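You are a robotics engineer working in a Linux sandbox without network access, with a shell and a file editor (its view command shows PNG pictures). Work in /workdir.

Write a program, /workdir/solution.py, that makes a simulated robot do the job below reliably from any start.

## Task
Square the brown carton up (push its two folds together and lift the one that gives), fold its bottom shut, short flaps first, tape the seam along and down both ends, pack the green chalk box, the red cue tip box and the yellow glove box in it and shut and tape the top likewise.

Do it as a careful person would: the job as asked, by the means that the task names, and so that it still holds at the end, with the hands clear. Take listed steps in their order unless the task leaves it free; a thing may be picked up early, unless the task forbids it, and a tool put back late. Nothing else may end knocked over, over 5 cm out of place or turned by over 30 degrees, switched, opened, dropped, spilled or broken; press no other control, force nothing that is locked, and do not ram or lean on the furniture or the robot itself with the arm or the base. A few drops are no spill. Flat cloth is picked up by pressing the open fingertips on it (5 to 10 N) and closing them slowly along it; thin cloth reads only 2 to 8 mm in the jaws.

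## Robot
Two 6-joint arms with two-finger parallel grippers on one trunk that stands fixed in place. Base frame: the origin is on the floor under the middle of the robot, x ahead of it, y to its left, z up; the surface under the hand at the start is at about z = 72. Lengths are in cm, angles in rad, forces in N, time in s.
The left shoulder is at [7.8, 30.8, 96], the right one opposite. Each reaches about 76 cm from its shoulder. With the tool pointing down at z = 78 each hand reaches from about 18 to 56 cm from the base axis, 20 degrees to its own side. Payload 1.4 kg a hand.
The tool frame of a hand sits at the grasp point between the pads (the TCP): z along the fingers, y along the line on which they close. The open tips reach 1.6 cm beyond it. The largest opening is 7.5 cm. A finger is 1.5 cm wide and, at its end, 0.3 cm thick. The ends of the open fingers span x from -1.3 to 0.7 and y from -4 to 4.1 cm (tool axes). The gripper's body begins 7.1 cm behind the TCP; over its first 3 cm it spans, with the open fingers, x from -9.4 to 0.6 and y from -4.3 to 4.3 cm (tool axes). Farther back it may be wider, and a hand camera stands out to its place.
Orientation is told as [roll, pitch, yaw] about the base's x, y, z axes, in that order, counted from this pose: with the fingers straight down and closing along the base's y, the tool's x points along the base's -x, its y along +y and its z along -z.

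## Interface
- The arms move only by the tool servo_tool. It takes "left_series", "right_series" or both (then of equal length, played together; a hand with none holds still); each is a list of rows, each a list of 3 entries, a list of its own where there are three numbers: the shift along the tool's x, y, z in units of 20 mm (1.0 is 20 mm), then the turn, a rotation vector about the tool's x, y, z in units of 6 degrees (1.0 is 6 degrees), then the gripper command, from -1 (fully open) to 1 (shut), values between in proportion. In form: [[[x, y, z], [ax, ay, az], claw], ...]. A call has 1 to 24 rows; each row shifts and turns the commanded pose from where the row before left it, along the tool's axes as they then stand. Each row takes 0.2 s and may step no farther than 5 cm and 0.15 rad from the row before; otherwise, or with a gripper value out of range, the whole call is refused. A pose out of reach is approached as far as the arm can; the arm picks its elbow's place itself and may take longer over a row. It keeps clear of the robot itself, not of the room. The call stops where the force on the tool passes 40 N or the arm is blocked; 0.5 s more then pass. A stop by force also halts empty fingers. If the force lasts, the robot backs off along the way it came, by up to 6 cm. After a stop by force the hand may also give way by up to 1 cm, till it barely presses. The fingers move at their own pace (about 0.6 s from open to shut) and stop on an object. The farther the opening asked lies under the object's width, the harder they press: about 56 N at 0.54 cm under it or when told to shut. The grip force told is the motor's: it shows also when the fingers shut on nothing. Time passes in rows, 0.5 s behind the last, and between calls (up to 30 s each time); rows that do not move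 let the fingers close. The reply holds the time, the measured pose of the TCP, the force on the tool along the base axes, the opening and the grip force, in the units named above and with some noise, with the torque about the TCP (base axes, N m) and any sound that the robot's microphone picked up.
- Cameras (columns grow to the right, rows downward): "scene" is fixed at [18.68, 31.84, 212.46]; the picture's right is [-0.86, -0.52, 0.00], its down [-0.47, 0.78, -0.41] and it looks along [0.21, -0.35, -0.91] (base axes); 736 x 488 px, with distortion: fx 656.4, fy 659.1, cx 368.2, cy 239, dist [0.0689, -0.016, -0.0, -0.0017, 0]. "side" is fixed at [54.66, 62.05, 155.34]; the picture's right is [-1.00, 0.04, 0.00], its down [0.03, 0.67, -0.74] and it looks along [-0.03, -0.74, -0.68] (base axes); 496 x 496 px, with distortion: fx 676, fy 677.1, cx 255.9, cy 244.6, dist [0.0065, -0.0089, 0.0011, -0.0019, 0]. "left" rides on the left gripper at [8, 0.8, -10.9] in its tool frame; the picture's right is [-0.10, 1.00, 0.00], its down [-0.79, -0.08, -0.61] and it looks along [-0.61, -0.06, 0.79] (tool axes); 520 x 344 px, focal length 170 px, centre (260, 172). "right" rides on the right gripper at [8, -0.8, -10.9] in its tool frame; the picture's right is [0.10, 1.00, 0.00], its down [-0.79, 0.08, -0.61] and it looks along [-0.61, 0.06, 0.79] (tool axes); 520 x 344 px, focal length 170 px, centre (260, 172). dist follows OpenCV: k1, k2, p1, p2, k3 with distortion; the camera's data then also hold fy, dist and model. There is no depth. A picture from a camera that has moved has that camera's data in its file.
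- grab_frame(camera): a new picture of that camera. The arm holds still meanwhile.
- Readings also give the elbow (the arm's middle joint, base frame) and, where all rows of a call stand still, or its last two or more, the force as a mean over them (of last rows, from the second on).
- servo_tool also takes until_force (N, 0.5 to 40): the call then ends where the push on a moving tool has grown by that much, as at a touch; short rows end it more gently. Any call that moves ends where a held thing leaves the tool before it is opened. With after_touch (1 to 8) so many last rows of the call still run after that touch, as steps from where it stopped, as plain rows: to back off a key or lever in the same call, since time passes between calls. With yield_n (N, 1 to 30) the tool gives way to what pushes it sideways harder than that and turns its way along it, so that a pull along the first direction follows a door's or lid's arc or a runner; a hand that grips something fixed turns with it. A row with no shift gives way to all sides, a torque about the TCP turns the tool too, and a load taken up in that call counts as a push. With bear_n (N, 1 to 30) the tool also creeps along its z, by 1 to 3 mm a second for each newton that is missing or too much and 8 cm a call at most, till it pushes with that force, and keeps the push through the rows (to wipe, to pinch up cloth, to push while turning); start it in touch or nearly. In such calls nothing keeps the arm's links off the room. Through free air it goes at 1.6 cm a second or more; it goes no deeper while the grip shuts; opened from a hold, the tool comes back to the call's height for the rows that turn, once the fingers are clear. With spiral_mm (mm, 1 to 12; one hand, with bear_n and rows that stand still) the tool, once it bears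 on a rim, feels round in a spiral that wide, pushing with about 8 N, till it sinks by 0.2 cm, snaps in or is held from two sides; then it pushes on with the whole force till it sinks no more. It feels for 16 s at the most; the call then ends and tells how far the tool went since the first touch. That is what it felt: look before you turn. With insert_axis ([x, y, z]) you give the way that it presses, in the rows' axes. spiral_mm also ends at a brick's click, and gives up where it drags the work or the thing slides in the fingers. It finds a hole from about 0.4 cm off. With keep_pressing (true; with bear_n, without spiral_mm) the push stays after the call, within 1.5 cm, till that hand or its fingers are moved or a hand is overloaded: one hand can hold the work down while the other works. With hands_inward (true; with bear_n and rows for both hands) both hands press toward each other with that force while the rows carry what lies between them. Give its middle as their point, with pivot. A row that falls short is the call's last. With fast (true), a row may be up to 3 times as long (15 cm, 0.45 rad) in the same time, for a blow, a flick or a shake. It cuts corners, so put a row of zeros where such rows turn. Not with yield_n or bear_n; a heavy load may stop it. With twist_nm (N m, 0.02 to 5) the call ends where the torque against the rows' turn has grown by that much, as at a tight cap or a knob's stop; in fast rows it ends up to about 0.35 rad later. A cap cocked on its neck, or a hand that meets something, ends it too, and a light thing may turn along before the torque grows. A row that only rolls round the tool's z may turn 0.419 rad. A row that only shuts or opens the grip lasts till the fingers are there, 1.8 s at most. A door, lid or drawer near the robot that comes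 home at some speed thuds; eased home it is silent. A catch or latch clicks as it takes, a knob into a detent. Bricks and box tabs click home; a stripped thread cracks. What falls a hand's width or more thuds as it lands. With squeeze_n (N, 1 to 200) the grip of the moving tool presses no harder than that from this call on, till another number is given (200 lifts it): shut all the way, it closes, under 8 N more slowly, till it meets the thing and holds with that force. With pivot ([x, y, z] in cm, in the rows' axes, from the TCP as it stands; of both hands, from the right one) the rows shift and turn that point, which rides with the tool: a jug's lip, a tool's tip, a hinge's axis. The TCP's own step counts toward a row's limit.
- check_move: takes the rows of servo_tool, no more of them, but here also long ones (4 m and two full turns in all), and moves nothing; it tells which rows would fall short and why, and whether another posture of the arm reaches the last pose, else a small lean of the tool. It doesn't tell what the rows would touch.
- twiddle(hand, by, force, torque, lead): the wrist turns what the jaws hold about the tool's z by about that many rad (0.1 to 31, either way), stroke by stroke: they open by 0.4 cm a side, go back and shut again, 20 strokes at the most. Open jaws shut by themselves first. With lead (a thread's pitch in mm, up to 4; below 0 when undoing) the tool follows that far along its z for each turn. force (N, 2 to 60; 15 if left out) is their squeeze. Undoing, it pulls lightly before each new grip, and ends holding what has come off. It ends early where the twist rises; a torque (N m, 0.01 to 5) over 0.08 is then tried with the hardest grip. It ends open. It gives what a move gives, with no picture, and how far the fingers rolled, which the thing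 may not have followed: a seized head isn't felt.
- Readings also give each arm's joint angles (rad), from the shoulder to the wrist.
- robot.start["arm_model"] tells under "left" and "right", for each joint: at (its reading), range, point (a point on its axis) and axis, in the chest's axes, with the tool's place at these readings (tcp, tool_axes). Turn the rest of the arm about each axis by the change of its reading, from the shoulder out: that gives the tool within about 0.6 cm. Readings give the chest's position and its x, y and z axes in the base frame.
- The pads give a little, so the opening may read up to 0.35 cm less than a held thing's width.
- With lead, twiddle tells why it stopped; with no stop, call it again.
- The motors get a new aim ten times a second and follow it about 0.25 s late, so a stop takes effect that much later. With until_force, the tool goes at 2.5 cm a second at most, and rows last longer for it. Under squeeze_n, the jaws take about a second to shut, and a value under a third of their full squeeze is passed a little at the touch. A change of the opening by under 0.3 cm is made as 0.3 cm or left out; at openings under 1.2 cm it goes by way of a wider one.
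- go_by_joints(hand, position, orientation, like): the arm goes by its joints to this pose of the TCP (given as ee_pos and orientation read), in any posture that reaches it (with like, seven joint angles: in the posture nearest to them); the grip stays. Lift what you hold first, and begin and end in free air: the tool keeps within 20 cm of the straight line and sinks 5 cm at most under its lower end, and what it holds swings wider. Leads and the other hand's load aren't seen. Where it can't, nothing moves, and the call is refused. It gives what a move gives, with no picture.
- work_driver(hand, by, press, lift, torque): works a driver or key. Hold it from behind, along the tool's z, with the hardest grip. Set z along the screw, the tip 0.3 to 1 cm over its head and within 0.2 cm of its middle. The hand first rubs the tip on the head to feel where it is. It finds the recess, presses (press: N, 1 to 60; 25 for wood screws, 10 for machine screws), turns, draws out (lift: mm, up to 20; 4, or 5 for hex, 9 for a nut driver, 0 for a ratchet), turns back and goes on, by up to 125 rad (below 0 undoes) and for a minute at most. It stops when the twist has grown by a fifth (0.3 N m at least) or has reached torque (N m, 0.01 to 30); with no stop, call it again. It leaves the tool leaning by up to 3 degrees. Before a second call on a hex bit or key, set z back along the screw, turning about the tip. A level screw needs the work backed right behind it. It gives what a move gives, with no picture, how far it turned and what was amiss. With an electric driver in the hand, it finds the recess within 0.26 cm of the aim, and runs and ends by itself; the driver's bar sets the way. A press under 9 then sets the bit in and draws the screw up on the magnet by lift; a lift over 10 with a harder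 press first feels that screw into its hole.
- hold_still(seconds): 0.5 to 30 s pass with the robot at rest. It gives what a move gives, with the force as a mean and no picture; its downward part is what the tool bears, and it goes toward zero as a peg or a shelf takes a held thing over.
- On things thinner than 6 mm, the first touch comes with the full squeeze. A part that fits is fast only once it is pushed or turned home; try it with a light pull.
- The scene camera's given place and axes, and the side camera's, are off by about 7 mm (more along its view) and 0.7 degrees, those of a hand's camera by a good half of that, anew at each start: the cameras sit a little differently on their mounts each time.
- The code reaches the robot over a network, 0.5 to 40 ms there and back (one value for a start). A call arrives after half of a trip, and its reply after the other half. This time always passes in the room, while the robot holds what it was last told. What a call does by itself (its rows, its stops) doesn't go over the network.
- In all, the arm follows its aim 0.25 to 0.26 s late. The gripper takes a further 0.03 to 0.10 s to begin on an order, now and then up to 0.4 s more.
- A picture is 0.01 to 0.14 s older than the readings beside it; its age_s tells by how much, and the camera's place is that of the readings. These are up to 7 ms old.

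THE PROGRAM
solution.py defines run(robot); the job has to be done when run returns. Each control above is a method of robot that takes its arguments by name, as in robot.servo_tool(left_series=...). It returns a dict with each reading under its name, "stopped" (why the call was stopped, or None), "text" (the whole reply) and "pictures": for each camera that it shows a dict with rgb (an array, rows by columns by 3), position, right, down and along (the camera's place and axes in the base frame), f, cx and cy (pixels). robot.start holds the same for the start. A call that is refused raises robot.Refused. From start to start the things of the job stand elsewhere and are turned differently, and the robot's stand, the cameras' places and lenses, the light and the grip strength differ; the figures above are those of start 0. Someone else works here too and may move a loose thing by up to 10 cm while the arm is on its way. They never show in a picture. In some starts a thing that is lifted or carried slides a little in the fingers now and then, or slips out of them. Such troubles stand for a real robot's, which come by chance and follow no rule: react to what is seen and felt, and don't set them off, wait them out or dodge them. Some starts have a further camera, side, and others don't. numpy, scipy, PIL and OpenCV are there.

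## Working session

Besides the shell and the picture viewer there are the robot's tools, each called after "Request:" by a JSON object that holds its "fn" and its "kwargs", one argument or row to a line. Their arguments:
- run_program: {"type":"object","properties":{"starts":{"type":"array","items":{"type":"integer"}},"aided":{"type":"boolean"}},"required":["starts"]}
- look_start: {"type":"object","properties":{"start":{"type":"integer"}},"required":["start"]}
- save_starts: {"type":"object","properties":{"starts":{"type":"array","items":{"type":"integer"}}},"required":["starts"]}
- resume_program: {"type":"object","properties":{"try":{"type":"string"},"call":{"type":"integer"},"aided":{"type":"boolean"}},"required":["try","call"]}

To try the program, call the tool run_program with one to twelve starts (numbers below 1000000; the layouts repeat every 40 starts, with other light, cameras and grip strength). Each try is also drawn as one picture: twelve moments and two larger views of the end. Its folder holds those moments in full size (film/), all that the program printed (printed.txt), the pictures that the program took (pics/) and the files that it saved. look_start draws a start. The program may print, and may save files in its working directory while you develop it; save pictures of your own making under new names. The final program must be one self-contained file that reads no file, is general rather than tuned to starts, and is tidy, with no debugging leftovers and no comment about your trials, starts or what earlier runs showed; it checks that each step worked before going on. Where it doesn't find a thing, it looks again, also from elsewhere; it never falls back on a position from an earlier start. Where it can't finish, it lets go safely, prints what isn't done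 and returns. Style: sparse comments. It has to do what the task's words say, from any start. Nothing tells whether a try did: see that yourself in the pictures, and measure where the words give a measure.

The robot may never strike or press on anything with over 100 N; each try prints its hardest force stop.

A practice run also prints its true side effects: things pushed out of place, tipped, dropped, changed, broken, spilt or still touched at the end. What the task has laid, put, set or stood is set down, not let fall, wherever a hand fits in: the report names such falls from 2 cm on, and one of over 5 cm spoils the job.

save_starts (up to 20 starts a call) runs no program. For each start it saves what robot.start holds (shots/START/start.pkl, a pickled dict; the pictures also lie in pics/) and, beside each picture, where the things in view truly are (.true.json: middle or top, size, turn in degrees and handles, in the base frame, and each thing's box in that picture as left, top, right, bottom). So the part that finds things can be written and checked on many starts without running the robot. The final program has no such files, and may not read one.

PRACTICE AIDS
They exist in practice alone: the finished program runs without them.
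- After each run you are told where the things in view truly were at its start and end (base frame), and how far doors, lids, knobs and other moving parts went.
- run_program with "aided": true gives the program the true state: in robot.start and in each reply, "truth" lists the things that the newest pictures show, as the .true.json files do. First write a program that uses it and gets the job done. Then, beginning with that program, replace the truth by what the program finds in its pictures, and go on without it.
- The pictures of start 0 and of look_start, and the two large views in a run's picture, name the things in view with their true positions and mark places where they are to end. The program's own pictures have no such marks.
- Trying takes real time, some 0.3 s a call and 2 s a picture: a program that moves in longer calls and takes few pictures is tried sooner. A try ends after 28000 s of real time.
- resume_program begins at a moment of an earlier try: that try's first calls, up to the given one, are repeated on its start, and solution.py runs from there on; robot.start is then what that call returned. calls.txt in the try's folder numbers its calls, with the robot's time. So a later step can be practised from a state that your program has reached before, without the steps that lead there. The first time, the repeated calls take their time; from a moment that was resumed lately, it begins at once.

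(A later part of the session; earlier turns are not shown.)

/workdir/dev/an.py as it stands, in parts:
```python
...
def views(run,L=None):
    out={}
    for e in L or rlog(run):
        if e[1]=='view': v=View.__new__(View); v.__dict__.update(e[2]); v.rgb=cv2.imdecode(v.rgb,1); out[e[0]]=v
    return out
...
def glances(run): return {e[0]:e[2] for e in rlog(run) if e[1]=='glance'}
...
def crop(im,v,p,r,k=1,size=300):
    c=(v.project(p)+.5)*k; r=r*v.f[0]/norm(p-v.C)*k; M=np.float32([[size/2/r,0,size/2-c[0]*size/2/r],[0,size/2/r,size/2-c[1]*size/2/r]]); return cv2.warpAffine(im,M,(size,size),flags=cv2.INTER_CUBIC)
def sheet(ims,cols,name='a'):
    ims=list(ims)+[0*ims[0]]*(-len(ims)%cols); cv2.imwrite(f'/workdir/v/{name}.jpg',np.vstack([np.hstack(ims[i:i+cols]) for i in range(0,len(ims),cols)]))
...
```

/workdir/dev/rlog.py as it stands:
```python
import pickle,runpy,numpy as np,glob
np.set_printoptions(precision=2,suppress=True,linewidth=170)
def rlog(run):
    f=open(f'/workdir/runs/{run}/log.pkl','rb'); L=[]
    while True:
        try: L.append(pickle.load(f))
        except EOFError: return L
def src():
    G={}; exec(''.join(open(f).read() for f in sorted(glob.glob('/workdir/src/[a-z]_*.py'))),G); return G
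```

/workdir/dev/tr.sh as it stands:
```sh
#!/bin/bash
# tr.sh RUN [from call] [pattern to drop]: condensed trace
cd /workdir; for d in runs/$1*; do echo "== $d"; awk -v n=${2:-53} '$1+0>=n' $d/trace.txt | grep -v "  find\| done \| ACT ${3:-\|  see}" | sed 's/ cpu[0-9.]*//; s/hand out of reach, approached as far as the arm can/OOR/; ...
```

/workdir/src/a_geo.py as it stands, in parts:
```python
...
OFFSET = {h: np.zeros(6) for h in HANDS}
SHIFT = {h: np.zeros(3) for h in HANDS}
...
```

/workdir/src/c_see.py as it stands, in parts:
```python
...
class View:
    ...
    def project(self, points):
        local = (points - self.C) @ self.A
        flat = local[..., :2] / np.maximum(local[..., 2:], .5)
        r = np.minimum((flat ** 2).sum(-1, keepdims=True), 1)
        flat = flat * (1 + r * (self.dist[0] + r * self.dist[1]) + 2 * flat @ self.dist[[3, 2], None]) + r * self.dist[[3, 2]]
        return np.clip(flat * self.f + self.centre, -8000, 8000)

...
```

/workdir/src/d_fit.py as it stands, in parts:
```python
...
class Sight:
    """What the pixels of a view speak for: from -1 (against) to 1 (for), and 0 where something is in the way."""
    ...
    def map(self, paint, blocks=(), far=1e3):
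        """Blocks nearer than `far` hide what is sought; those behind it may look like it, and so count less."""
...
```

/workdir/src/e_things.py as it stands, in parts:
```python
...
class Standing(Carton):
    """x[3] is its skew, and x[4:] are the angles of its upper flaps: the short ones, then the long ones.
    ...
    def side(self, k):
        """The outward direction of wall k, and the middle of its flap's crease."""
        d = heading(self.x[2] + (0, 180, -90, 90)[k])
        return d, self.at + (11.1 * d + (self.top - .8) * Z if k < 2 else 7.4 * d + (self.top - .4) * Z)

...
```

Request:
{"fn": "run_program", "kwargs": {
  "starts": [1,3,6,7,10,16,18,23],
  "aided": true
}}

```text
start 1: the program ran to its end; ended at 1564 s after 837 calls; force stops 1, the hardest at 40 N; side effects: none; picture: runs/093_start1/film.png
truly, at the start (base frame, cm): brown carton middle [45.4, -18.8, 72.2], turned -119.0 degrees; green chalk box middle [56.8, 6.6, 73.4], turned -8.0 degrees; brown carton inside top [41.5, -16.7, 79.8], turned -119.0 degrees; red cue tip box middle [64.3, -4.2, 73.5], turned -147.0 degrees; yellow glove box middle [75.7, -15.9, 73.7], turned 136.0 degrees; brown carton back bottom flap middle [30.5, -27.7, 73.1], turned to 0.0 degrees (shut 90.0, open 0.0); brown carton back wall middle [38.3, -32.0, 73.1], turned to 178.0 degrees (shut 90.0, open 0.0); brown carton left bottom flap middle [39.6, -11.7, 72.8], turned to 0.0 degrees (shut 90.0, open 0.0); brown carton front bottom flap middle [37.6, -14.6, 72.2], turned to 0.0 degrees (shut 90.0, open 0.0); brown carton back top flap middle [46.1, -36.2, 73.1], turned to 0.0 degrees (shut 90.0, open 0.0); red tape gun middle [22.0, -46.0, 74.9], turned -46.0 degrees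; brown carton left wall middle [47.1, -15.7, 72.8], turned to 2.0 degrees (shut 90.0, open 0.0); brown carton front top flap middle [53.2, -23.1, 72.2], turned to 0.0 degrees (shut 90.0, open 0.0); brown carton left top flap middle [54.6, -19.8, 72.8], turned to 0.0 degrees (shut 90.0, open 0.0); carton leaflet middle [61.0, -54.1, 85.3], turned -150.0 degrees
truly, at the end (base frame, cm): brown carton middle [45.1, -10.5, 77.2], turned -34.0 degrees; green chalk box middle [43.7, -15.1, 74.1], turned -34.0 degrees; brown carton inside top [40.8, -16.9, 72.8], turned -34.0 degrees; red cue tip box middle [66.9, -23.4, 73.5], turned -124.0 degrees; yellow glove box middle [77.2, -16.8, 73.7], turned 141.0 degrees; brown carton front top flap middle [45.0, -10.6, 86.1], turned to 1.4 degrees (shut 90.0, open 0.0); brown carton left top flap middle [31.5, -10.7, 85.7], turned to -1.4 degrees (shut 90.0, open 0.0); red tape gun middle [28.3, -43.0, 74.9], turned -78.0 degrees; brown carton right top flap middle [50.2, -23.2, 85.7], turned to 0.3 degrees (shut 90.0, open 0.0); brown carton back top flap middle [36.8, -23.3, 86.1], turned to 1.4 degrees (shut 90.0, open 0.0); brown carton left wall middle [31.6, -10.7, 77.2], turned to 88.9 degrees (shut 90.0, open 0.0); brown carton front bottom flap middle [42.9, -13.7, 72.2], turned to 90.3 degrees (shut 90.0, open 0.0); carton leaflet middle [61.5, -54.6, 85.3], turned -148.0 degrees; brown carton back wall middle [36.7, -23.4, 77.2], turned to 91.1 degrees (shut 90.0, open 0.0); brown carton left bottom flap middle [34.8, -12.8, 72.6], turned to 90.0 degrees (shut 90.0, open 0.0); brown carton right wall middle [50.2, -23.2, 77.2], turned to 88.9 degrees (shut 90.0, open 0.0)
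truly, parts that move: brown carton back bottom flap turns from 90 (shut) to 0 (open) degrees: 0 at the start, -2.1 to 90.4 on the way, 90.3 at the end; brown carton back wall turns from 90 (shut) to 0 (open) degrees: 178 at the start, 46 to 178 on the way, 91.1 at the end; brown carton left bottom flap turns from 90 (shut) to 0 (open) degrees: 0 at the start, -0.1 to 152.6 on the way, 90 at the end; brown carton front bottom flap turns from 90 (shut) to 0 (open) degrees: 0 at the start, -1.7 to 90.4 on the way, 90.3 at the end; brown carton back top flap turns from 90 (shut) to 0 (open) degrees: 0 at the start, -1.2 to 9.2 on the way, 1.4 at the end; brown carton left wall turns from 90 (shut) to 0 (open) degrees: 2 at the start, 2 to 134 on the way, 88.9 at the end; brown carton front top flap turns from 90 (shut) to 0 (open) degrees: 0 at the start, -1.1 to 3 on the way, 1.4 at the end; brown carton left top flap turns from 90 (shut) to 0 (open) degrees: 0 at the start, -1.4 to 0.1 on the way, -1.4 at the end
Trouble: the folds do not give
Trouble: the folds do not give
Trouble: the folds do not give
Trouble: a fingertip has slipped over its fold
Trouble: the arms have no room for it
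Trouble: a fingertip has slipped over its fold
Trouble: the folds do not give
Trouble: the arms have no room for it
Trouble: stopped in row 16 (left hand): the force on the tool passed its limit at 40 N (the readings are from after the stop); the commanded pose is now the measured one
STOPPED packing the red box : it does not get there t1558

start 3: the program ran to its end; ended at 664 s after 331 calls; force stops 0; side effects: prize chalk on the floor; prize tips on the floor; parcel gun is still touched; picture: runs/093_start3/film.png
truly, at the start (base frame, cm): brown carton middle [43.2, -15.0, 72.2], turned -128.0 degrees; green chalk box middle [35.1, 9.1, 73.4], turned 68.0 degrees; brown carton inside top [39.7, -12.3, 79.8], turned -128.0 degrees; red cue tip box middle [50.9, 2.1, 73.5], turned 148.0 degrees; yellow glove box middle [65.2, -8.0, 73.7], turned 109.0 degrees; brown carton back wall middle [33.9, -26.8, 73.1], turned to 178.0 degrees (shut 90.0, open 0.0); brown carton back bottom flap middle [26.9, -21.3, 73.1], turned to 0.0 degrees (shut 90.0, open 0.0); brown carton left wall middle [45.4, -12.3, 72.8], turned to 2.0 degrees (shut 90.0, open 0.0); brown carton front bottom flap middle [36.2, -9.5, 72.2], turned to 0.0 degrees (shut 90.0, open 0.0); brown carton back top flap middle [40.8, -32.3, 73.1], turned to 0.0 degrees (shut 90.0, open 0.0); brown carton left bottom flap middle [38.7, -7.0, 72.8], turned to 0.0 degrees (shut 90.0, open 0.0); brown carton front top flap middle [50.2, -20.6, 72.2], turned to 0.0 degrees (shut 90.0, open 0.0); brown carton left top flap middle [52.0, -17.6, 72.8], turned to 0.0 degrees (shut 90.0, open 0.0); carton leaflet middle [55.9, -42.1, 85.3], turned -136.0 degrees; red tape gun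 middle [15.5, -43.2, 74.9], turned -37.0 degrees
truly, at the end (base frame, cm): brown carton middle [36.2, -1.4, 84.6], turned -25.0 degrees; green chalk box middle [22.5, 17.2, 2.7], turned -38.0 degrees; brown carton inside top [39.5, 5.5, 89.1], turned -25.0 degrees; red cue tip box middle [49.4, 42.4, 1.5], turned -114.0 degrees; yellow glove box middle [65.2, -8.0, 73.7], turned 109.0 degrees; red tape gun middle [33.6, -15.5, 110.6], turned -75.0 degrees; brown carton left wall middle [29.6, 10.1, 84.6], turned to 87.4 degrees (shut 90.0, open 0.0); brown carton left bottom flap middle [33.0, 8.4, 89.3], turned to 90.4 degrees (shut 90.0, open 0.0); brown carton front bottom flap middle [37.8, 2.0, 89.7], turned to 90.3 degrees (shut 90.0, open 0.0); brown carton back bottom flap middle [41.7, 8.8, 89.7], turned to 90.3 degrees (shut 90.0, open 0.0); brown carton back wall middle [43.3, 12.2, 84.6], turned to 92.6 degrees (shut 90.0, open 0.0); brown carton right bottom flap middle [46.5, 2.4, 89.3], turned to 91.0 degrees (shut 90.0, open 0.0); brown carton left top flap middle [29.7, 10.1, 76.2], turned to 1.3 degrees (shut 90.0, open 0.0); brown carton back top flap middle [43.3, 12.1, 75.8], turned to 1.6 degrees (shut 90.0, open 0.0); brown carton right wall middle [49.9, 0.7, 84.6], turned to 87.4 degrees (shut 90.0, open 0.0); brown carton front top flap middle [36.2, -1.4, 75.8], turned to 1.3 degrees (shut 90.0, open 0.0)
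truly, parts that move: brown carton back wall turns from 90 (shut) to 0 (open) degrees: 178 at the start, 45 to 178 on the way, 92.6 at the end; brown carton back bottom flap turns from 90 (shut) to 0 (open) degrees: 0 at the start, 0 to 90.3 on the way, 90.3 at the end; brown carton left wall turns from 90 (shut) to 0 (open) degrees: 2 at the start, 2 to 135 on the way, 87.4 at the end; brown carton front bottom flap turns from 90 (shut) to 0 (open) degrees: 0 at the start, 0 to 90.3 on the way, 90.3 at the end; brown carton back top flap turns from 90 (shut) to 0 (open) degrees: 0 at the start, -1 to 9.9 on the way, 1.6 at the end; brown carton left bottom flap turns from 90 (shut) to 0 (open) degrees: 0 at the start, -1.2 to 151 on the way, 90.4 at the end; brown carton front top flap turns from 90 (shut) to 0 (open) degrees: 0 at the start, -2 to 11.5 on the way, 1.3 at the end; brown carton left top flap turns from 90 (shut) to 0 (open) degrees: 0 at the start, 0 to 2.3 on the way, 1.3 at the end
STOPPED taping its bottom : it does not get there t660

start 6: the program ran to its end; ended at 768 s after 401 calls; force stops 0; side effects: none; picture: runs/093_start6/film.png
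truly, at the start (base frame, cm): brown carton middle [38.7, -17.7, 72.2], turned -162.0 degrees; green chalk box middle [47.8, 13.8, 73.4], turned 133.0 degrees; brown carton inside top [37.3, -13.5, 79.8], turned -162.0 degrees; red cue tip box middle [56.5, 6.7, 73.5], turned -156.0 degrees; yellow glove box middle [60.5, -6.3, 73.7], turned -53.0 degrees; brown carton back wall middle [24.4, -22.3, 73.1], turned to 178.0 degrees (shut 90.0, open 0.0); brown carton back top flap middle [27.2, -30.8, 73.1], turned to 0.0 degrees (shut 90.0, open 0.0); brown carton front top flap middle [41.4, -26.1, 72.2], turned to 0.0 degrees (shut 90.0, open 0.0); brown carton left wall middle [42.0, -16.6, 72.8], turned to 2.0 degrees (shut 90.0, open 0.0); brown carton left top flap middle [44.7, -24.7, 72.8], turned to 0.0 degrees (shut 90.0, open 0.0); brown carton back bottom flap middle [21.7, -13.9, 73.1], turned to 0.0 degrees (shut 90.0, open 0.0); brown carton front bottom flap middle [35.9, -9.2, 72.2], turned to 0.0 degrees (shut 90.0, open 0.0); brown carton left bottom flap middle [39.4, -8.5, 72.8], turned to 0.0 degrees (shut 90.0, open 0.0); red tape gun middle [15.9, -45.0, 74.9], turned -41.0 degrees; carton leaflet middle [62.0, -42.8, 85.3], turned -130.0 degrees
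truly, at the end (base frame, cm): brown carton middle [38.6, -15.0, 77.2], turned 146.0 degrees; green chalk box middle [47.8, 13.8, 73.4], turned 133.0 degrees; brown carton inside top [42.9, -8.7, 72.8], turned 146.0 degrees; red cue tip box middle [56.5, 6.7, 73.5], turned -156.0 degrees; yellow glove box middle [61.0, -5.8, 73.7], turned -51.0 degrees; brown carton back top flap middle [46.6, -2.0, 86.1], turned to 1.5 degrees (shut 90.0, open 0.0); brown carton right top flap middle [33.3, -2.2, 85.7], turned to 0.0 degrees (shut 90.0, open 0.0); brown carton front top flap middle [38.7, -14.8, 86.1], turned to 3.4 degrees (shut 90.0, open 0.0); brown carton left top flap middle [51.8, -14.7, 85.7], turned to 1.0 degrees (shut 90.0, open 0.0); brown carton back wall middle [46.7, -2.0, 77.2], turned to 92.5 degrees (shut 90.0, open 0.0); brown carton right wall middle [33.4, -2.2, 77.2], turned to 87.5 degrees (shut 90.0, open 0.0); brown carton right bottom flap middle [36.6, -4.2, 72.6], turned to 90.3 degrees (shut 90.0, open 0.0); brown carton back bottom flap middle [44.5, -5.1, 72.2], turned to 90.3 degrees (shut 90.0, open 0.0); brown carton left wall middle [51.9, -14.8, 77.2], turned to 87.5 degrees (shut 90.0, open 0.0); brown carton front bottom flap middle [40.7, -11.9, 72.2], turned to 90.3 degrees (shut 90.0, open 0.0); brown carton left bottom flap middle [48.6, -12.8, 72.7], turned to 91.4 degrees (shut 90.0, open 0.0)
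truly, parts that move: brown carton back wall turns from 90 (shut) to 0 (open) degrees: 178 at the start, 45.7 to 178 on the way, 92.5 at the end; brown carton back top flap turns from 90 (shut) to 0 (open) degrees: 0 at the start, -0.3 to 10.1 on the way, 1.5 at the end; brown carton front top flap turns from 90 (shut) to 0 (open) degrees: 0 at the start, 0 to 12.9 on the way, 3.4 at the end; brown carton left wall turns from 90 (shut) to 0 (open) degrees: 2 at the start, 2 to 134.3 on the way, 87.5 at the end; brown carton left top flap turns from 90 (shut) to 0 (open) degrees: 0 at the start, 0 to 1.5 on the way, 1 at the end; brown carton back bottom flap turns from 90 (shut) to 0 (open) degrees: 0 at the start, -1.3 to 90.4 on the way, 90.3 at the end; brown carton front bottom flap turns from 90 (shut) to 0 (open) degrees: 0 at the start, -1.1 to 90.4 on the way, 90.3 at the end; brown carton left bottom flap turns from 90 (shut) to 0 (open) degrees: 0 at the start, -1.3 to 157 on the way, 91.4 at the end
Trouble: stopped in row 7 (left hand): the arm was blocked (hand on something outside); the commanded pose is now the measured one
Trouble: right hand: no free way
Trouble: right hand: no free way
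Trouble: right hand: no free way
Trouble: right hand: no free way
Trouble: right hand: no free way
Trouble: right hand: no free way
Trouble: right hand: no free way
Trouble: right hand: no free way
STOPPED packing the green box : right hand: no free way t763

start 7: the program ran to its end; ended at 404 s after 201 calls; force stops 0; side effects: none; picture: runs/093_start7/film.png
truly, at the start (base frame, cm): brown carton middle [39.1, -14.1, 72.2], turned -128.0 degrees; green chalk box middle [48.7, 9.6, 73.4], turned -119.0 degrees; brown carton inside top [35.6, -11.4, 79.8], turned -128.0 degrees; red cue tip box middle [57.5, -3.0, 73.5], turned -124.0 degrees; yellow glove box middle [69.7, -10.5, 73.7], turned 77.0 degrees; brown carton left bottom flap middle [34.6, -6.1, 72.8], turned to 0.0 degrees (shut 90.0, open 0.0); brown carton back bottom flap middle [22.9, -20.4, 73.1], turned to 0.0 degrees (shut 90.0, open 0.0); brown carton back wall middle [29.8, -25.9, 73.1], turned to 178.0 degrees (shut 90.0, open 0.0); brown carton front bottom flap middle [32.1, -8.6, 72.2], turned to 0.0 degrees (shut 90.0, open 0.0); brown carton left wall middle [41.3, -11.4, 72.8], turned to 2.0 degrees (shut 90.0, open 0.0); brown carton back top flap middle [36.8, -31.4, 73.1], turned to 0.0 degrees (shut 90.0, open 0.0); brown carton front top flap middle [46.1, -19.6, 72.2], turned to 0.0 degrees (shut 90.0, open 0.0); brown carton left top flap middle [48.0, -16.6, 72.8], turned to 0.0 degrees (shut 90.0, open 0.0); red tape gun middle [22.8, -48.4, 74.9], turned -53.0 degrees
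truly, at the end (base frame, cm): brown carton middle [41.2, -23.1, 72.2], turned -110.0 degrees; green chalk box middle [48.7, 9.6, 73.4], turned -119.0 degrees; brown carton inside top [37.0, -21.6, 79.8], turned -110.0 degrees; red cue tip box middle [57.4, -3.1, 73.5], turned -125.0 degrees; yellow glove box middle [69.7, -10.5, 73.7], turned 77.0 degrees; brown carton back bottom flap middle [28.1, -32.8, 79.0], turned to 0.5 degrees (shut 90.0, open 0.0); brown carton right bottom flap middle [27.0, -36.9, 75.4], turned to -0.1 degrees (shut 90.0, open 0.0); red tape gun middle [22.8, -48.4, 74.9], turned -53.0 degrees; brown carton back wall middle [36.5, -35.8, 79.0], turned to 154.6 degrees (shut 90.0, open 0.0); brown carton right wall middle [35.0, -39.9, 75.4], turned to 25.4 degrees (shut 90.0, open 0.0); brown carton left bottom flap middle [34.7, -16.2, 75.8], turned to 0.0 degrees (shut 90.0, open 0.0); brown carton left wall middle [42.7, -19.1, 75.8], turned to 25.4 degrees (shut 90.0, open 0.0); brown carton front bottom flap middle [32.8, -20.1, 72.2], turned to 0.8 degrees (shut 90.0, open 0.0); brown carton back top flap middle [44.8, -38.9, 79.0], turned to -0.4 degrees (shut 90.0, open 0.0); cracked collar middle [3.9, -68.9, 72.9], turned -135.0 degrees; brown carton left top flap middle [50.6, -22.0, 75.8], turned to 0.0 degrees (shut 90.0, open 0.0)
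truly, parts that move: brown carton left bottom flap turns from 90 (shut) to 0 (open) degrees: 0 at the start, -1 to 0.1 on the way, 0 at the end; brown carton back bottom flap turns from 90 (shut) to 0 (open) degrees: 0 at the start, 0 to 3.5 on the way, 0.5 at the end; brown carton back wall turns from 90 (shut) to 0 (open) degrees: 178 at the start, 135.7 to 178 on the way, 154.6 at the end; brown carton front bottom flap turns from 90 (shut) to 0 (open) degrees: 0 at the start, 0 to 1.7 on the way, 0.8 at the end; brown carton left wall turns from 90 (shut) to 0 (open) degrees: 2 at the start, 2 to 44.3 on the way, 25.4 at the end; brown carton back top flap turns from 90 (shut) to 0 (open) degrees: 0 at the start, -0.7 to 0.1 on the way, -0.4 at the end; brown carton front top flap turns from 90 (shut) to 0 (open) degrees: 0 at the start, 0 to 1.1 on the way, 0.6 at the end; brown carton left top flap turns from 90 (shut) to 0 (open) degrees: 0 at the start, 0 to 0.1 on the way, 0 at the end
Trouble: stopped in row 15 (left hand): the arm was blocked; the commanded pose is now the measured one
Trouble: the folds do not give
Trouble: the arms have no room for it
Trouble: the arms have no room for it
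Trouble: the arms have no room for it
STOPPED squaring the carton up : the arms have no room for it t399

start 10: the program ran to its end; ended at 596 s after 309 calls; force stops 0; side effects: none; picture: runs/093_start10/film.png
truly, at the start (base frame, cm): brown carton middle [50.4, -13.1, 72.2], turned -128.0 degrees; green chalk box middle [60.7, 7.2, 73.4], turned 60.0 degrees; brown carton inside top [46.8, -10.4, 79.8], turned -128.0 degrees; red cue tip box middle [54.9, 15.9, 73.5], turned -138.0 degrees; yellow glove box middle [68.1, -2.9, 73.7], turned 166.0 degrees; brown carton back bottom flap middle [34.1, -19.4, 73.1], turned to 0.0 degrees (shut 90.0, open 0.0); brown carton back wall middle [41.1, -24.9, 73.1], turned to 178.0 degrees (shut 90.0, open 0.0); brown carton right bottom flap middle [32.2, -22.4, 72.4], turned to -0.0 degrees (shut 90.0, open 0.0); brown carton back top flap middle [48.1, -30.4, 73.1], turned to 0.0 degrees (shut 90.0, open 0.0); brown carton front bottom flap middle [43.4, -7.6, 72.2], turned to 0.0 degrees (shut 90.0, open 0.0); brown carton left bottom flap middle [45.8, -5.1, 72.8], turned to 0.0 degrees (shut 90.0, open 0.0); brown carton left wall middle [52.5, -10.4, 72.8], turned to 2.0 degrees (shut 90.0, open 0.0); red tape gun middle [28.0, -43.5, 74.9], turned -37.0 degrees; brown carton front top flap middle [57.3, -18.6, 72.2], turned to 0.0 degrees (shut 90.0, open 0.0); brown carton left top flap middle [59.2, -15.6, 72.8], turned to 0.0 degrees (shut 90.0, open 0.0); carton leaflet middle [75.8, -37.8, 85.3], turned -136.0 degrees
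truly, at the end (base frame, cm): brown carton middle [49.1, 1.1, 84.6], turned 144.0 degrees; green chalk box middle [60.7, 7.2, 73.4], turned 60.0 degrees; brown carton inside top [44.5, -5.1, 89.1], turned 144.0 degrees; red cue tip box middle [54.9, 15.9, 73.5], turned -138.0 degrees; yellow glove box middle [68.2, -2.8, 73.7], turned 165.0 degrees; red tape gun middle [35.0, -38.9, 74.9], turned -53.0 degrees; brown carton back wall middle [39.8, -11.2, 84.6], turned to 90.6 degrees (shut 90.0, open 0.0); brown carton right bottom flap middle [38.5, -0.7, 89.3], turned to 91.0 degrees (shut 90.0, open 0.0); brown carton right wall middle [35.4, 1.6, 84.6], turned to 89.4 degrees (shut 90.0, open 0.0); brown carton back bottom flap middle [42.1, -8.1, 89.7], turned to 90.4 degrees (shut 90.0, open 0.0); brown carton back top flap middle [39.9, -11.2, 75.8], turned to 0.9 degrees (shut 90.0, open 0.0); brown carton front bottom flap middle [46.8, -2.0, 89.7], turned to 90.4 degrees (shut 90.0, open 0.0); brown carton left bottom flap middle [50.4, -9.4, 89.2], turned to 91.2 degrees (shut 90.0, open 0.0); brown carton left wall middle [53.4, -11.7, 84.6], turned to 89.4 degrees (shut 90.0, open 0.0); brown carton right top flap middle [35.5, 1.6, 76.2], turned to -0.0 degrees (shut 90.0, open 0.0); brown carton left top flap middle [53.4, -11.7, 76.2], turned to -0.0 degrees (shut 90.0, open 0.0)
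truly, parts that move: brown carton back bottom flap turns from 90 (shut) to 0 (open) degrees: 0 at the start, -0.8 to 90.4 on the way, 90.4 at the end; brown carton back wall turns from 90 (shut) to 0 (open) degrees: 178 at the start, 45.5 to 178 on the way, 90.6 at the end; brown carton right bottom flap turns from 90 (shut) to 0 (open) degrees: -0 at the start, -1 to 151.4 on the way, 91 at the end; brown carton back top flap turns from 90 (shut) to 0 (open) degrees: 0 at the start, -4.5 to 2.2 on the way, 0.9 at the end; brown carton front bottom flap turns from 90 (shut) to 0 (open) degrees: 0 at the start, -0.7 to 90.4 on the way, 90.4 at the end; brown carton left bottom flap turns from 90 (shut) to 0 (open) degrees: 0 at the start, 0 to 151.9 on the way, 91.2 at the end; brown carton left wall turns from 90 (shut) to 0 (open) degrees: 2 at the start, 2 to 134.5 on the way, 89.4 at the end; brown carton front top flap turns from 90 (shut) to 0 (open) degrees: 0 at the start, -0.5 to 2.6 on the way, 1.5 at the end
STOPPED taping its bottom : stopped in row 19 (right hand): the held thing left the tool; the commanded pose is now the measured one t592

start 16: the program ran to its end; ended at 1286 s after 673 calls; force stops 0; side effects: none; picture: runs/093_start16/film.png
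truly, at the start (base frame, cm): brown carton middle [43.7, -22.2, 72.2], turned -166.0 degrees; green chalk box middle [60.1, 5.7, 73.4], turned 137.0 degrees; brown carton inside top [42.7, -17.9, 79.8], turned -166.0 degrees; red cue tip box middle [55.8, -2.8, 73.5], turned -72.0 degrees; yellow glove box middle [44.1, 0.2, 73.7], turned 39.0 degrees; brown carton back wall middle [29.2, -25.8, 73.1], turned to 178.0 degrees (shut 90.0, open 0.0); brown carton back top flap middle [31.3, -34.5, 73.1], turned to 0.0 degrees (shut 90.0, open 0.0); brown carton back bottom flap middle [27.1, -17.2, 73.1], turned to 0.0 degrees (shut 90.0, open 0.0); brown carton right bottom flap middle [23.8, -18.4, 72.4], turned to -0.0 degrees (shut 90.0, open 0.0); brown carton front top flap middle [45.9, -30.9, 72.2], turned to 0.0 degrees (shut 90.0, open 0.0); brown carton left wall middle [47.2, -21.4, 72.8], turned to 2.0 degrees (shut 90.0, open 0.0); brown carton front bottom flap middle [41.6, -13.6, 72.2], turned to 0.0 degrees (shut 90.0, open 0.0); brown carton left top flap middle [49.2, -29.6, 72.8], turned to 0.0 degrees (shut 90.0, open 0.0); brown carton left bottom flap middle [45.1, -13.1, 72.8], turned to 0.0 degrees (shut 90.0, open 0.0); red tape gun middle [14.8, -44.2, 74.9], turned -40.0 degrees
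truly, at the end (base frame, cm): brown carton middle [46.1, -10.6, 77.2], turned -43.0 degrees; green chalk box middle [44.9, -15.8, 74.0], turned 138.0 degrees; brown carton inside top [40.8, -16.2, 72.8], turned -43.0 degrees; red cue tip box middle [40.9, -20.9, 74.2], turned -43.0 degrees; yellow glove box middle [39.8, -17.0, 77.1], turned 51.0 degrees; brown carton back top flap middle [38.6, -19.4, 82.3], turned to 90.3 degrees (shut 90.0, open 0.0); brown carton right top flap middle [46.3, -21.5, 81.9], turned to 90.5 degrees (shut 90.0, open 0.0); brown carton back wall middle [35.9, -22.2, 77.2], turned to 92.1 degrees (shut 90.0, open 0.0); brown carton left top flap middle [35.7, -11.3, 81.6], turned to 94.3 degrees (shut 90.0, open 0.0); brown carton front top flap middle [43.5, -13.4, 82.3], turned to 90.4 degrees (shut 90.0, open 0.0); brown carton right wall middle [49.1, -24.1, 77.2], turned to 87.9 degrees (shut 90.0, open 0.0); brown carton back bottom flap middle [38.6, -19.4, 72.2], turned to 90.0 degrees (shut 90.0, open 0.0); brown carton left wall middle [32.8, -8.7, 77.2], turned to 87.9 degrees (shut 90.0, open 0.0); red tape gun middle [15.1, -44.1, 74.9], turned -48.0 degrees; brown carton left bottom flap middle [35.7, -11.3, 72.5], turned to 89.7 degrees (shut 90.0, open 0.0); brown carton front bottom flap middle [43.5, -13.4, 72.2], turned to 90.0 degrees (shut 90.0, open 0.0)
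truly, parts that move: brown carton back wall turns from 90 (shut) to 0 (open) degrees: 178 at the start, 45 to 178 on the way, 92.1 at the end; brown carton back top flap turns from 90 (shut) to 0 (open) degrees: 0 at the start, -4.7 to 90.3 on the way, 90.3 at the end; brown carton back bottom flap turns from 90 (shut) to 0 (open) degrees: 0 at the start, -4.1 to 90.3 on the way, 90 at the end; brown carton right bottom flap turns from 90 (shut) to 0 (open) degrees: -0 at the start, -0.7 to 151.7 on the way, 89.7 at the end; brown carton front top flap turns from 90 (shut) to 0 (open) degrees: 0 at the start, -1.1 to 90.4 on the way, 90.4 at the end; brown carton left wall turns from 90 (shut) to 0 (open) degrees: 2 at the start, 2 to 135 on the way, 87.9 at the end; brown carton front bottom flap turns from 90 (shut) to 0 (open) degrees: 0 at the start, -1.2 to 90.3 on the way, 90 at the end; brown carton left top flap turns from 90 (shut) to 0 (open) degrees: 0 at the start, -1.4 to 157 on the way, 94.3 at the end
Trouble: stopped in row 6 (left hand): the arm was blocked (hand on something outside); the commanded pose is now the measured one
END t1286

start 18: the program ran to its end; ended at 580 s after 287 calls; force stops 0; side effects: parcel gun is still touched; picture: runs/093_start18/film.png
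truly, at the start (base frame, cm): brown carton middle [43.5, -7.3, 72.2], turned -125.0 degrees; green chalk box middle [55.6, 15.7, 73.4], turned -153.0 degrees; brown carton inside top [39.8, -4.7, 79.8], turned -125.0 degrees; red cue tip box middle [60.4, 3.9, 73.5], turned 172.0 degrees; yellow glove box middle [72.4, -11.6, 73.7], turned 124.0 degrees; brown carton back bottom flap middle [27.5, -14.4, 73.1], turned to 0.0 degrees (shut 90.0, open 0.0); brown carton back wall middle [34.8, -19.5, 73.1], turned to 178.0 degrees (shut 90.0, open 0.0); brown carton left bottom flap middle [38.6, 0.5, 72.8], turned to 0.0 degrees (shut 90.0, open 0.0); brown carton front bottom flap middle [36.2, -2.2, 72.2], turned to 0.0 degrees (shut 90.0, open 0.0); brown carton back top flap middle [42.0, -24.7, 73.1], turned to 0.0 degrees (shut 90.0, open 0.0); brown carton left wall middle [45.5, -4.4, 72.8], turned to 2.0 degrees (shut 90.0, open 0.0); brown carton front top flap middle [50.7, -12.5, 72.2], turned to 0.0 degrees (shut 90.0, open 0.0); brown carton left top flap middle [52.4, -9.4, 72.8], turned to 0.0 degrees (shut 90.0, open 0.0); red tape gun middle [30.4, -40.3, 74.9], turned -64.0 degrees
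truly, at the end (base frame, cm): brown carton middle [37.8, -11.5, 84.6], turned -38.0 degrees; green chalk box middle [55.6, 15.7, 73.4], turned -153.0 degrees; brown carton inside top [42.5, -5.5, 89.1], turned -38.0 degrees; red cue tip box middle [61.2, 5.3, 73.5], turned 157.0 degrees; yellow glove box middle [72.4, -11.6, 73.7], turned 124.0 degrees; red tape gun middle [21.6, -0.5, 108.4], turned -23.0 degrees; brown carton left bottom flap middle [36.9, -1.3, 89.1], turned to 94.1 degrees (shut 90.0, open 0.0); brown carton left wall middle [34.0, 1.2, 84.6], turned to 87.4 degrees (shut 90.0, open 0.0); brown carton back bottom flap middle [45.4, -2.9, 89.7], turned to 90.4 degrees (shut 90.0, open 0.0); brown carton back wall middle [47.8, 0.1, 84.6], turned to 92.6 degrees (shut 90.0, open 0.0); brown carton front bottom flap middle [40.1, -8.5, 89.7], turned to 90.4 degrees (shut 90.0, open 0.0); brown carton left top flap middle [34.1, 1.2, 76.2], turned to 1.2 degrees (shut 90.0, open 0.0); brown carton back top flap middle [47.7, 0.0, 75.8], turned to 2.0 degrees (shut 90.0, open 0.0); brown carton right bottom flap middle [48.7, -10.2, 89.1], turned to 93.9 degrees (shut 90.0, open 0.0); brown carton front top flap middle [37.8, -11.5, 75.8], turned to 1.5 degrees (shut 90.0, open 0.0); brown carton right wall middle [51.6, -12.6, 84.6], turned to 87.4 degrees (shut 90.0, open 0.0)
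truly, parts that move: brown carton back bottom flap turns from 90 (shut) to 0 (open) degrees: 0 at the start, -0.3 to 90.4 on the way, 90.4 at the end; brown carton back wall turns from 90 (shut) to 0 (open) degrees: 178 at the start, 45 to 178 on the way, 92.6 at the end; brown carton left bottom flap turns from 90 (shut) to 0 (open) degrees: 0 at the start, -1.5 to 156.5 on the way, 94.1 at the end; brown carton front bottom flap turns from 90 (shut) to 0 (open) degrees: 0 at the start, -1.5 to 90.4 on the way, 90.4 at the end; brown carton back top flap turns from 90 (shut) to 0 (open) degrees: 0 at the start, -0.1 to 6.3 on the way, 2 at the end; brown carton left wall turns from 90 (shut) to 0 (open) degrees: 2 at the start, 2 to 135 on the way, 87.4 at the end; brown carton front top flap turns from 90 (shut) to 0 (open) degrees: 0 at the start, -2.5 to 13.4 on the way, 1.5 at the end; brown carton left top flap turns from 90 (shut) to 0 (open) degrees: 0 at the start, 0 to 1.4 on the way, 1.2 at the end
STOPPED taping its bottom : it does not get there t575

start 23: the program ran to its end; ended at 693 s after 393 calls; force stops 1, the hardest at 55 N; side effects: prize chalk on the floor; picture: runs/093_start23/film.png
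truly, at the start (base frame, cm): brown carton middle [41.6, -5.2, 72.2], turned -111.0 degrees; green chalk box middle [53.1, 19.4, 73.4], turned 57.0 degrees; brown carton inside top [37.4, -3.7, 79.8], turned -111.0 degrees; red cue tip box middle [59.4, 9.0, 73.5], turned -19.0 degrees; yellow glove box middle [72.0, 3.4, 73.7], turned 14.0 degrees; brown carton back bottom flap middle [28.0, -16.1, 73.1], turned to 0.0 degrees (shut 90.0, open 0.0); brown carton back wall middle [36.3, -19.3, 73.1], turned to 178.0 degrees (shut 90.0, open 0.0); brown carton front bottom flap middle [33.3, -2.1, 72.2], turned to 0.0 degrees (shut 90.0, open 0.0); brown carton left bottom flap middle [34.9, 1.1, 72.8], turned to 0.0 degrees (shut 90.0, open 0.0); brown carton left wall middle [42.8, -1.9, 72.8], turned to 2.0 degrees (shut 90.0, open 0.0); brown carton back top flap middle [44.6, -22.4, 73.1], turned to 0.0 degrees (shut 90.0, open 0.0); brown carton front top flap middle [49.9, -8.4, 72.2], turned to 0.0 degrees (shut 90.0, open 0.0); brown carton left top flap middle [50.8, -4.9, 72.8], turned to 0.0 degrees (shut 90.0, open 0.0); red tape gun middle [24.4, -40.1, 74.9], turned -64.0 degrees; carton leaflet middle [66.8, -31.2, 85.3], turned -135.0 degrees
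truly, at the end (base frame, cm): 
truly, parts that move: brown carton back bottom flap turns from 90 (shut) to 0 (open) degrees: 0 at the start, 0 to 0.3 on the way, 0.3 at the end; brown carton back wall turns from 90 (shut) to 0 (open) degrees: 178 at the start, 166.3 to 178 on the way, 177.4 at the end; brown carton front bottom flap turns from 90 (shut) to 0 (open) degrees: 0 at the start, 0 to 0.1 on the way, 0.1 at the end; brown carton left bottom flap turns from 90 (shut) to 0 (open) degrees: 0 at the start, 0 to 0.1 on the way, 0.1 at the end; brown carton left wall turns from 90 (shut) to 0 (open) degrees: 2 at the start, 2 to 13.7 on the way, 2.6 at the end; brown carton back top flap turns from 90 (shut) to 0 (open) degrees: 0 at the start, 0 to 0.4 on the way, 0.4 at the end; brown carton front top flap turns from 90 (shut) to 0 (open) degrees: 0 at the start, 0 to 0.2 on the way, 0 at the end; brown carton left top flap turns from 90 (shut) to 0 (open) degrees: 0 at the start, 0 to 0.2 on the way, 0.1 at the end
Trouble: stopped in row 7 (right hand): the force on the tool passed its limit at 55 N (the readings are from after the stop); the commanded pose is now the measured one
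Trouble: the folds do not give
Trouble: the folds do not give
Trouble: a fingertip has not come down on the table
Trouble: a fingertip has not come down on the table
Trouble: a fingertip has slipped over its fold
Trouble: a fingertip has slipped over its fold
Trouble: a fingertip has not come down on the table
Trouble: a fingertip has slipped over its fold
Trouble: a fingertip has slipped over its fold
Trouble: a fingertip has slipped over its fold
Trouble: a fingertip has slipped over its fold
Trouble: the arms have no room for it
STOPPED squaring the carton up : a fingertip has slipped over its fold t688
```

```bash
cd /workdir; grep -c " ok " /tmp/dry2.txt; grep -v " ok " /tmp/dry2.txt | cut -c1-130; dev/tr.sh 093_start3 53 '\|  see.*off0' | cut -c1-140
```

```text
26
1 FAIL packing the yellow box: the arms have no room for it t575 pics111 cpu42 d:1.3 short:2.2 long:2.8 long:2.7 nudgi:3.0 takin:3
3 FAIL packing the green box: it does not get there t1468 pics339 cpu64  shift:3.0 shift:3.0 shift:3.0 shift:3.0 shift:3.0 !it_doe
8 FAIL packing the yellow box: the arms have no room for it t580 pics123 cpu86 rt:3.0 long:2.7 long:2.6 nudgi:1.6 nudgi:3.0 nudgi:
14 FAIL taping its bottom: it does not get there t437 pics105 cpu141 dragg:3.0 dragg:3.0 slidiy:3.0 squar:-0.0 overf:-0.2 stand:0.
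15 FAIL taping its bottom: the left hand cannot reach t428 pics78 cpu89 dragg:2.7 slidiy:2.8 dragg:3.0 squar:1.0 overf:2.6 stand:1
17 FAIL squaring the carton up: the arms have no room for it t118 pics27 cpu91 dragg:3.0 dragg:3.0 squar:-0.0 overf:-5.8 !the_arms
20 FAIL taping its bottom: right hand: no free way t373 pics66 cpu55 dragg:3.0 squar:1.8 overf:1.9 stand:1.6 short:2.2 long:2.6 lo
21 FAIL packing the yellow box: the arms have no room for it t597 pics111 cpu50 d:0.9 short:2.2 long:2.6 long:2.6 nudgi:1.4 takin:
25 FAIL packing the green box: right hand: no free way t528 pics99 cpu96 gg:3.0 squar:0.1 overf:0.5 stand:0.4 shift:3.0 short:2.2 
27 FAIL packing the green box: right hand: no free way t520 pics93 cpu68 dragg:3.0 squar:1.0 overf:3.0 stand:0.9 short:1.2 long:2.
28 FAIL packing the green box: it does not get there t491 pics87 cpu81 dragg:3.0 slidir:3.0 dragg:3.0 squar:0.6 overf:1.7 stand:1.
29 FAIL standing it up: right hand: no free way t151 pics33 cpu59 slidig:3.0 dragg:3.0 squar:1.5 overf:2.4 stand:2.2 !right_hand:_
32 FAIL packing the yellow box: the arms have no room for it t567 pics105 cpu24 d:1.3 short:2.2 long:2.6 long:2.7 nudgi:2.2 takin:
38 FAIL squaring the carton up: the arms have no room for it t108 pics48 cpu54 :-20.9 !the_arms_have_ dragg:-20.9 !the_arms_have_ 
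== runs/093_start3
 73 161 plan overfolding left right room1.7
 91 206 STEP 2 standing it up
 91 206 plan sliding left room3.0
 95 210 plan sliding left room3.0
 106 230 see red box off1.0 [44.6 5.7 -29.2] err [-0.0 0.0 -0.2] z1.5 tilt0 f0.82/1.8
 106 230 plan standing_up left room1.4
 125 274 see carton off10.5 [43.5 -3.0 144.6 -8.0 0.0 0.0 -0.0 -0.0] err [-0.0 -0.3 0.6 -0.3 1.2 0.1 -0.6 -0.1] z12.6 tilt90 f0.92/2.5 f0.93
 125 274 plan shifting left room3.0
 134 293 ! [('heard', 'thud, thud, thud')]
 141 303 STEP 3 folding its bottom shut
 141 303 plan folding_shorts left right room1.1
 173 354 ! [('stopped', 'stopped in row 5 (left hand): the held thing left the tool')]
 184 374 see carton off1.3 [39.6 4.8 153.7 0.8 92.0 92.0 -0.0 -0.0] err [-0.1 -0.1 -0.3 0.2 1.5 0.9 -1.5 -1.1] z12.6 tilt90 f0.93/2.5
 184 374 plan folding_long left right room2.6
 206 414 plan folding_long right left room2.6
 227 445 STEP 4 taping its bottom
 232 455 plan nudging right room2.0
 236 458 see tape gun None [18.4 -44.5 -35.7] err [-0.6 0.3 1.3] z2.9 tilt0 f0.71/0.5
 241 466 plan nudging right room2.0
 251 487 see tape gun off7.6 [25.5 -47.5 -75.2] err [-0.5 0.2 -0.2] z2.9 tilt0 f0.67/2.4 f0.68/2.4
 251 487 plan nudging right room3.0
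 264 509 see tape gun off1.1 [30.8 -46.0 -77.0] err [-0.3 0.3 -0.0] z2.9 tilt0 f0.74/2.6
 264 509 plan taking right room2.5
 274 530 plan taping left right room0.5
 281 548 ! [('heard', 'rip, rip')]
 285 551 ! [('heard', 'rip')]
 287 554 ! [('heard', 'rip, rip')]
 288 557 ! [('heard', 'rip')]
 291 571 ! [('heard', 'rip, rip')]
 292 576 ! [('heard', 'rip, rip, rip')]
 293 579 ! [('heard', 'rip')]
 294 582 ! [('heard', 'snap')]
 301 595 see carton off1.0 [39.8 5.2 154.7 -1.7 92.0 92.0 61.0 86.6] err [0.0 -0.2 -0.3 0.8 1.6 1.0 -29.2 -3.7] z12.6 tilt90 f0.87/2.0
 301 595 plan taping left right room0.5
 308 613 ! [('heard', 'rip')]
 309 614 ! [('heard', 'rip')]
 311 616 ! [('heard', 'rip')]
 314 620 ! [('heard', 'rip')]
 318 635 ! [('heard', 'rip, rip, rip, rip')]
 319 641 ! [('heard', 'rip, rip, rip')]
 320 644 ! [('heard', 'rip')]
 321 647 ! [('heard', 'rip, snap')]
 328 660 STOPPED it does not get there
```

```bash
cd /workdir; grep -h "see carton" runs/093_start3/trace.txt | tail -1 | cut -c1-170;  grep -h "see carton" runs/093_start18/trace.txt | tail -2| cut -c1-170; for s in 1 6 10 16; do grep -A14 "plan taping" runs/093_start$s/trace.txt | grep "see carton" | tail -1 | cut -c1-170; done; sed -n 1,200p src/d_fit.py | grep -n "def \|^class" ; sed -n '/^class Sight/,/^def posed/p' src/d_fit.py | head -70
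```

```text
 328   660   see carton off0.5 [39.8 5.2 154.7 -1.7 92.0 92.0 62.2 86.1] err [0.0 -0.2 -0.3 0.9 1.6 1.0 -28.1 -4.2] z12.6 tilt90 f0.87/2.1 cpu0.4
 260   518   see carton off0.2 [43.0 -5.5 141.2 -2.0 92.0 92.0 93.6 70.4] err [0.4 0.1 -0.8 0.5 -2.1 -1.9 3.2 -20.0] z12.6 tilt90 f0.95/0.7 cpu0.3
 284   575   see carton off0.1 [42.9 -5.6 141.5 -2.8 92.0 92.0 90.6 77.5] err [0.1 0.1 -0.5 -0.0 -2.1 -1.9 0.2 -12.9] z12.6 tilt90 f0.90/1.7 cpu0.3
 640  1260   see carton off0.8 [44.6 -12.6 146.2 0.8 92.0 92.0 91.3 91.0] err [-0.1 -0.1 0.2 1.4 0.9 0.4 0.9 0.7] z12.6 tilt90 f0.89/2.2 cpu0.4
 301   630   see carton off1.0 [40.8 -7.0 144.4 -2.7 92.0 92.0 90.0 88.7] err [0.3 -0.1 -0.6 0.2 -2.2 -0.7 -0.4 -1.7] z12.6 tilt90 f0.92/2.2 cpu0.4
 305   586   see carton off0.3 [44.2 -4.8 143.8 0.5 92.0 92.0 89.4 92.5] err [-0.2 0.3 -0.2 1.6 1.0 0.8 -1.0 2.1] z12.6 tilt90 f0.84/2.2 cpu0.4
 607  1174   see carton off0.3 [40.9 -16.6 136.3 2.0 92.0 92.0 95.8 87.7] err [-0.1 -0.2 -0.7 0.3 -2.3 1.5 5.4 -2.6] z5.2 tilt90 f0.96/2.0 cpu0.4
10:class Sight:
13:    def __init__(self, view, white):
35:    def depth(self, blocks):
44:    def shown(self, hidden):
47:    def shows(self, point, radius):
54:    def likeness(self, paint):
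66:    def map(self, paint, blocks=(), far=1e3):
75:def heat(sights, paint, height, blocks=()):
85:def peak(votes, size):
92:def fit(sights, shape, guess, spread, blocks=(), rounds=22, count=50):
104:    def cover(corners, votes):
130:def posed(x, points):
136:def faces(middle, size):
141:def disc(middle, radius):
150:def table_corner(sights):
156:    def loss(x):
164:def leaflet(points):
class Sight:
    """What the pixels of a view speak for: from -1 (against) to 1 (for), and 0 where something is in the way."""

    def __init__(self, view, white):
        self.view, self.maps, hulls = view, {}, []
        for h, (angles, width, held) in view.arms.items():
            c = chain(h, angles + OFFSET[h])
            body = skin(c, width, held)
            hulls += ([body[norm(body[:, :3] - view.C, axis=1) > 6] + [0, 0, 0, .25], links(c)] if h == view.camera
                      else [body + [0, 0, 0, .6], hull(c)])
        hulls, blocks = np.vstack(hulls), [grown(b, .4) for b in TRUNK]
        rows, columns = view.rgb.shape[:2]
        pixels = np.stack(np.meshgrid(np.arange(1.5, columns, 4), np.arange(1.5, rows, 4)), -1)
        self.rays = (view.rays(pixels.reshape(-1, 2)) @ view.A.T).reshape(*pixels.shape[:2], 3)
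        away = hulls[:, :3] - view.C
        far = norm(away, axis=1)
        wide = np.sqrt(np.maximum(1 - ((hulls[:, 3] + .015 * far) / far) ** 2, 0))
        self.hidden = (self.rays @ unit(away[wide > 0]).T > wide[wide > 0]).any(-1) | (self.depth(blocks) < np.inf)
        r, g, b = np.moveaxis(cv2.GaussianBlur(view.rgb.astype(np.float32), (0, 0), .6) / np.float32(unit(white) * 3 ** .5), -1, 0)
        self.level = (r + g + b) / 3
        self.hue, self.strength = np.arctan2(r - g, g - b) / DEG, np.hypot(r - g, g - b) / (self.level + 10)
        middle = self.depth([block(vec(36, -5, TABLE), 18 * X, 28 * Y, .1 * Z)]) < np.inf
        plain = self.level[self.shown(self.hidden | ~middle) & (self.strength < .08)]
        self.level /= np.percentile(plain, 75) if len(plain) > 200 else white.mean()

    def depth(self, blocks):
        found = np.full(self.rays.shape[:2], np.inf)
        for b in blocks:
            dual = np.linalg.inv(b[1:])
            start, pace = (self.view.C - b[0]) @ dual, self.rays @ dual + 1e-9
            enter, leave = ((-np.sign(pace) - start) / pace).max(-1), ((np.sign(pace) - start) / pace).min(-1)
            found = np.where(np.maximum(enter, 0) < leave, np.minimum(found, enter), found)
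        return found

    def shown(self, hidden):
        return cv2.resize(np.float32(hidden), self.level.shape[::-1]) < .3

    def shows(self, point, radius):
        """How well the surroundings of a point are seen."""
        spots = np.int32(self.view.project(point + radius * heading(np.arange(0, 360, 30))) // 4)
        within = ((spots >= 0) & (spots < self.hidden.shape[::-1])).all(1)
        free = ~self.hidden[spots[within, 1], spots[within, 0]]
        return free.sum() * self.view.f[0] / (norm(point - self.view.C) + 20) * (self.view.A[:, 2] @ (point - self.view.C) > 0)

    def likeness(self, paint):
        if paint == 'table':
            return np.minimum(2 - self.strength / .07, (self.level - .52) / .1)
        if paint == 'dark':
            return (.5 - self.level) / .12
        if paint == 'roll':
            return np.max([self.likeness('tape'), self.likeness('red'), np.minimum(self.likeness('brown'), 0)], 0)
        hue, tolerance, half = PAINTS[paint]
        value = np.minimum(2 * self.strength / half - 2, (tolerance - abs(self.hue - hue)) / 3)
        label = np.minimum(np.maximum(self.level - 1.1, .4 - self.level) / .1 - 1, 0)
        return np.where(self.strength < .2, np.maximum(value, label), value) if paint in BOXES else value

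    def map(self, paint, blocks=(), far=1e3):
        """Blocks nearer than `far` hide what is sought; those behind it may look like it, and so count less."""
        if paint not in self.maps:
            self.maps[paint] = np.clip(self.likeness(paint), -1, 1).astype(np.float32)
        depth = self.depth(blocks)
        votes = self.maps[paint] * self.shown(self.hidden | (depth < far))
        return np.where(self.shown(depth < np.inf), votes, np.minimum(votes, .3 * votes))


def heat(sights, paint, height, blocks=()):
    """The mean vote of the sights over the table's grid, at a height above it."""
    total, count = 0, .5
    for sight in sights:
        where = np.float32(sight.view.project(GRID + height * Z))
```

```bash
cd /workdir; sed -n '/^def views/,/^def /p;/^def glances/,/^def /p;/^def crop/,/^def /p;/^def sheet/,/^def /p' dev/an.py | head -60; sed -n 1,9p src/d_fit.py
```

```text
def views(run,L=None):
    out={}
    for e in L or rlog(run):
        if e[1]=='view': v=View.__new__(View); v.__dict__.update(e[2]); v.rgb=cv2.imdecode(v.rgb,1); out[e[0]]=v
    return out
def moves(run,a,b,hands=HANDS,frame_=None):
def glances(run): return {e[0]:e[2] for e in rlog(run) if e[1]=='glance'}
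def flatframe(run,n):
def crop(im,v,p,r,k=1,size=300):
    c=(v.project(p)+.5)*k; r=r*v.f[0]/norm(p-v.C)*k; M=np.float32([[size/2/r,0,size/2-c[0]*size/2/r],[0,size/2/r,size/2-c[1]*size/2/r]]); return cv2.warpAffine(im,M,(size,size),flags=cv2.INTER_CUBIC)
def sheet(ims,cols,name='a'):
def sheet(ims,cols,name='a'):
    ims=list(ims)+[0*ims[0]]*(-len(ims)%cols); cv2.imwrite(f'/workdir/v/{name}.jpg',np.vstack([np.hstack(ims[i:i+cols]) for i in range(0,len(ims),cols)]))
def gun_x(T): g=T['red tape gun']; return vec(*(vec(*g['centre'])+spin(2,g['yaw']*DEG)@[3.75,.85,0])[:2],g['yaw'])

# ---------------------------------------------------------------- finding things

# Hue (degrees), its tolerance and half the usual saturation.
PAINTS = {'brown': (44.5, 10.5, .19), 'yellow': (22, 12, .2), 'red': (85, 11, .25), 'green': (-63, 22, .14),
          'tape': (40, 12, .5)}
GRID = np.stack(np.meshgrid(np.arange(-5., 95), np.arange(-75., 55), [TABLE], indexing='ij'), -1)[:, :, 0]
```

```bash
cd /workdir; cat > /tmp/tv.py <<'E'
from an import *
ims=[]
for run,n in (('093_start3',301),('093_start18',260),('093_start10',305),('093_start16',607)):
    g=glances(run)[n]; OFFSET.update(g['OFFSET']); SHIFT.update(g['SHIFT']); V=views(run)
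    c=Standing(g['d']['x'],g['d']['upright']); top=c.at+c.top*Z; u,v=c.side(0)[0],c.side(2)[0]
    for k in (n-2,n-1,n):
        w=V[k]; ims.append(crop(w.rgb[...,::-1].copy(),w,top-3*Z,19,size=260))
        s=Sight(w,g['white'][w.camera]); m=s.map('tape'); out=[]
        for pts,nrm in [(top+a*u,Z) for a in (-9,-3,3,9)]+[(top+e*11.4*u-2*Z,e*u) for e in (-1,1)]:
            if (w.C-pts)@nrm/norm(w.C-pts)<.15: out.append('  - '); continue
            P=np.array([pts+b*v for b in (-1.2,0,1.2)]); out.append('%4.1f'%cv2.remap(m,np.float32(w.project(P))[None],None,1).mean())
        print(run,w.camera,*out)
sheet(ims,6)
E
dev/py /tmp/tv.py
```

```text
093_start3 left  1.0  1.0  1.0  1.0   -   1.0
093_start3 right  0.0  0.0  0.0 -1.0   -    - 
093_start3 scene  1.0  1.0  1.0  1.0   -    - 
093_start18 left  0.0  1.0  1.0  1.0   -   1.0
093_start18 right  0.0  0.0  0.0  0.0  0.0   - 
093_start18 scene  1.0  0.0  0.0  0.0   -   0.0
093_start10 left  1.0  1.0  0.7 -0.2   -   1.0
093_start10 right  0.0  0.0 -1.0  0.7   -    - 
093_start10 scene  1.0  1.0  1.0  1.0   -    - 
093_start16 left  0.4 -0.4  0.6  1.0   -   1.0
093_start16 right  0.0  0.0  0.0  0.0   -    - 
093_start16 scene  1.0  1.0  1.0  1.0   -    - 
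```

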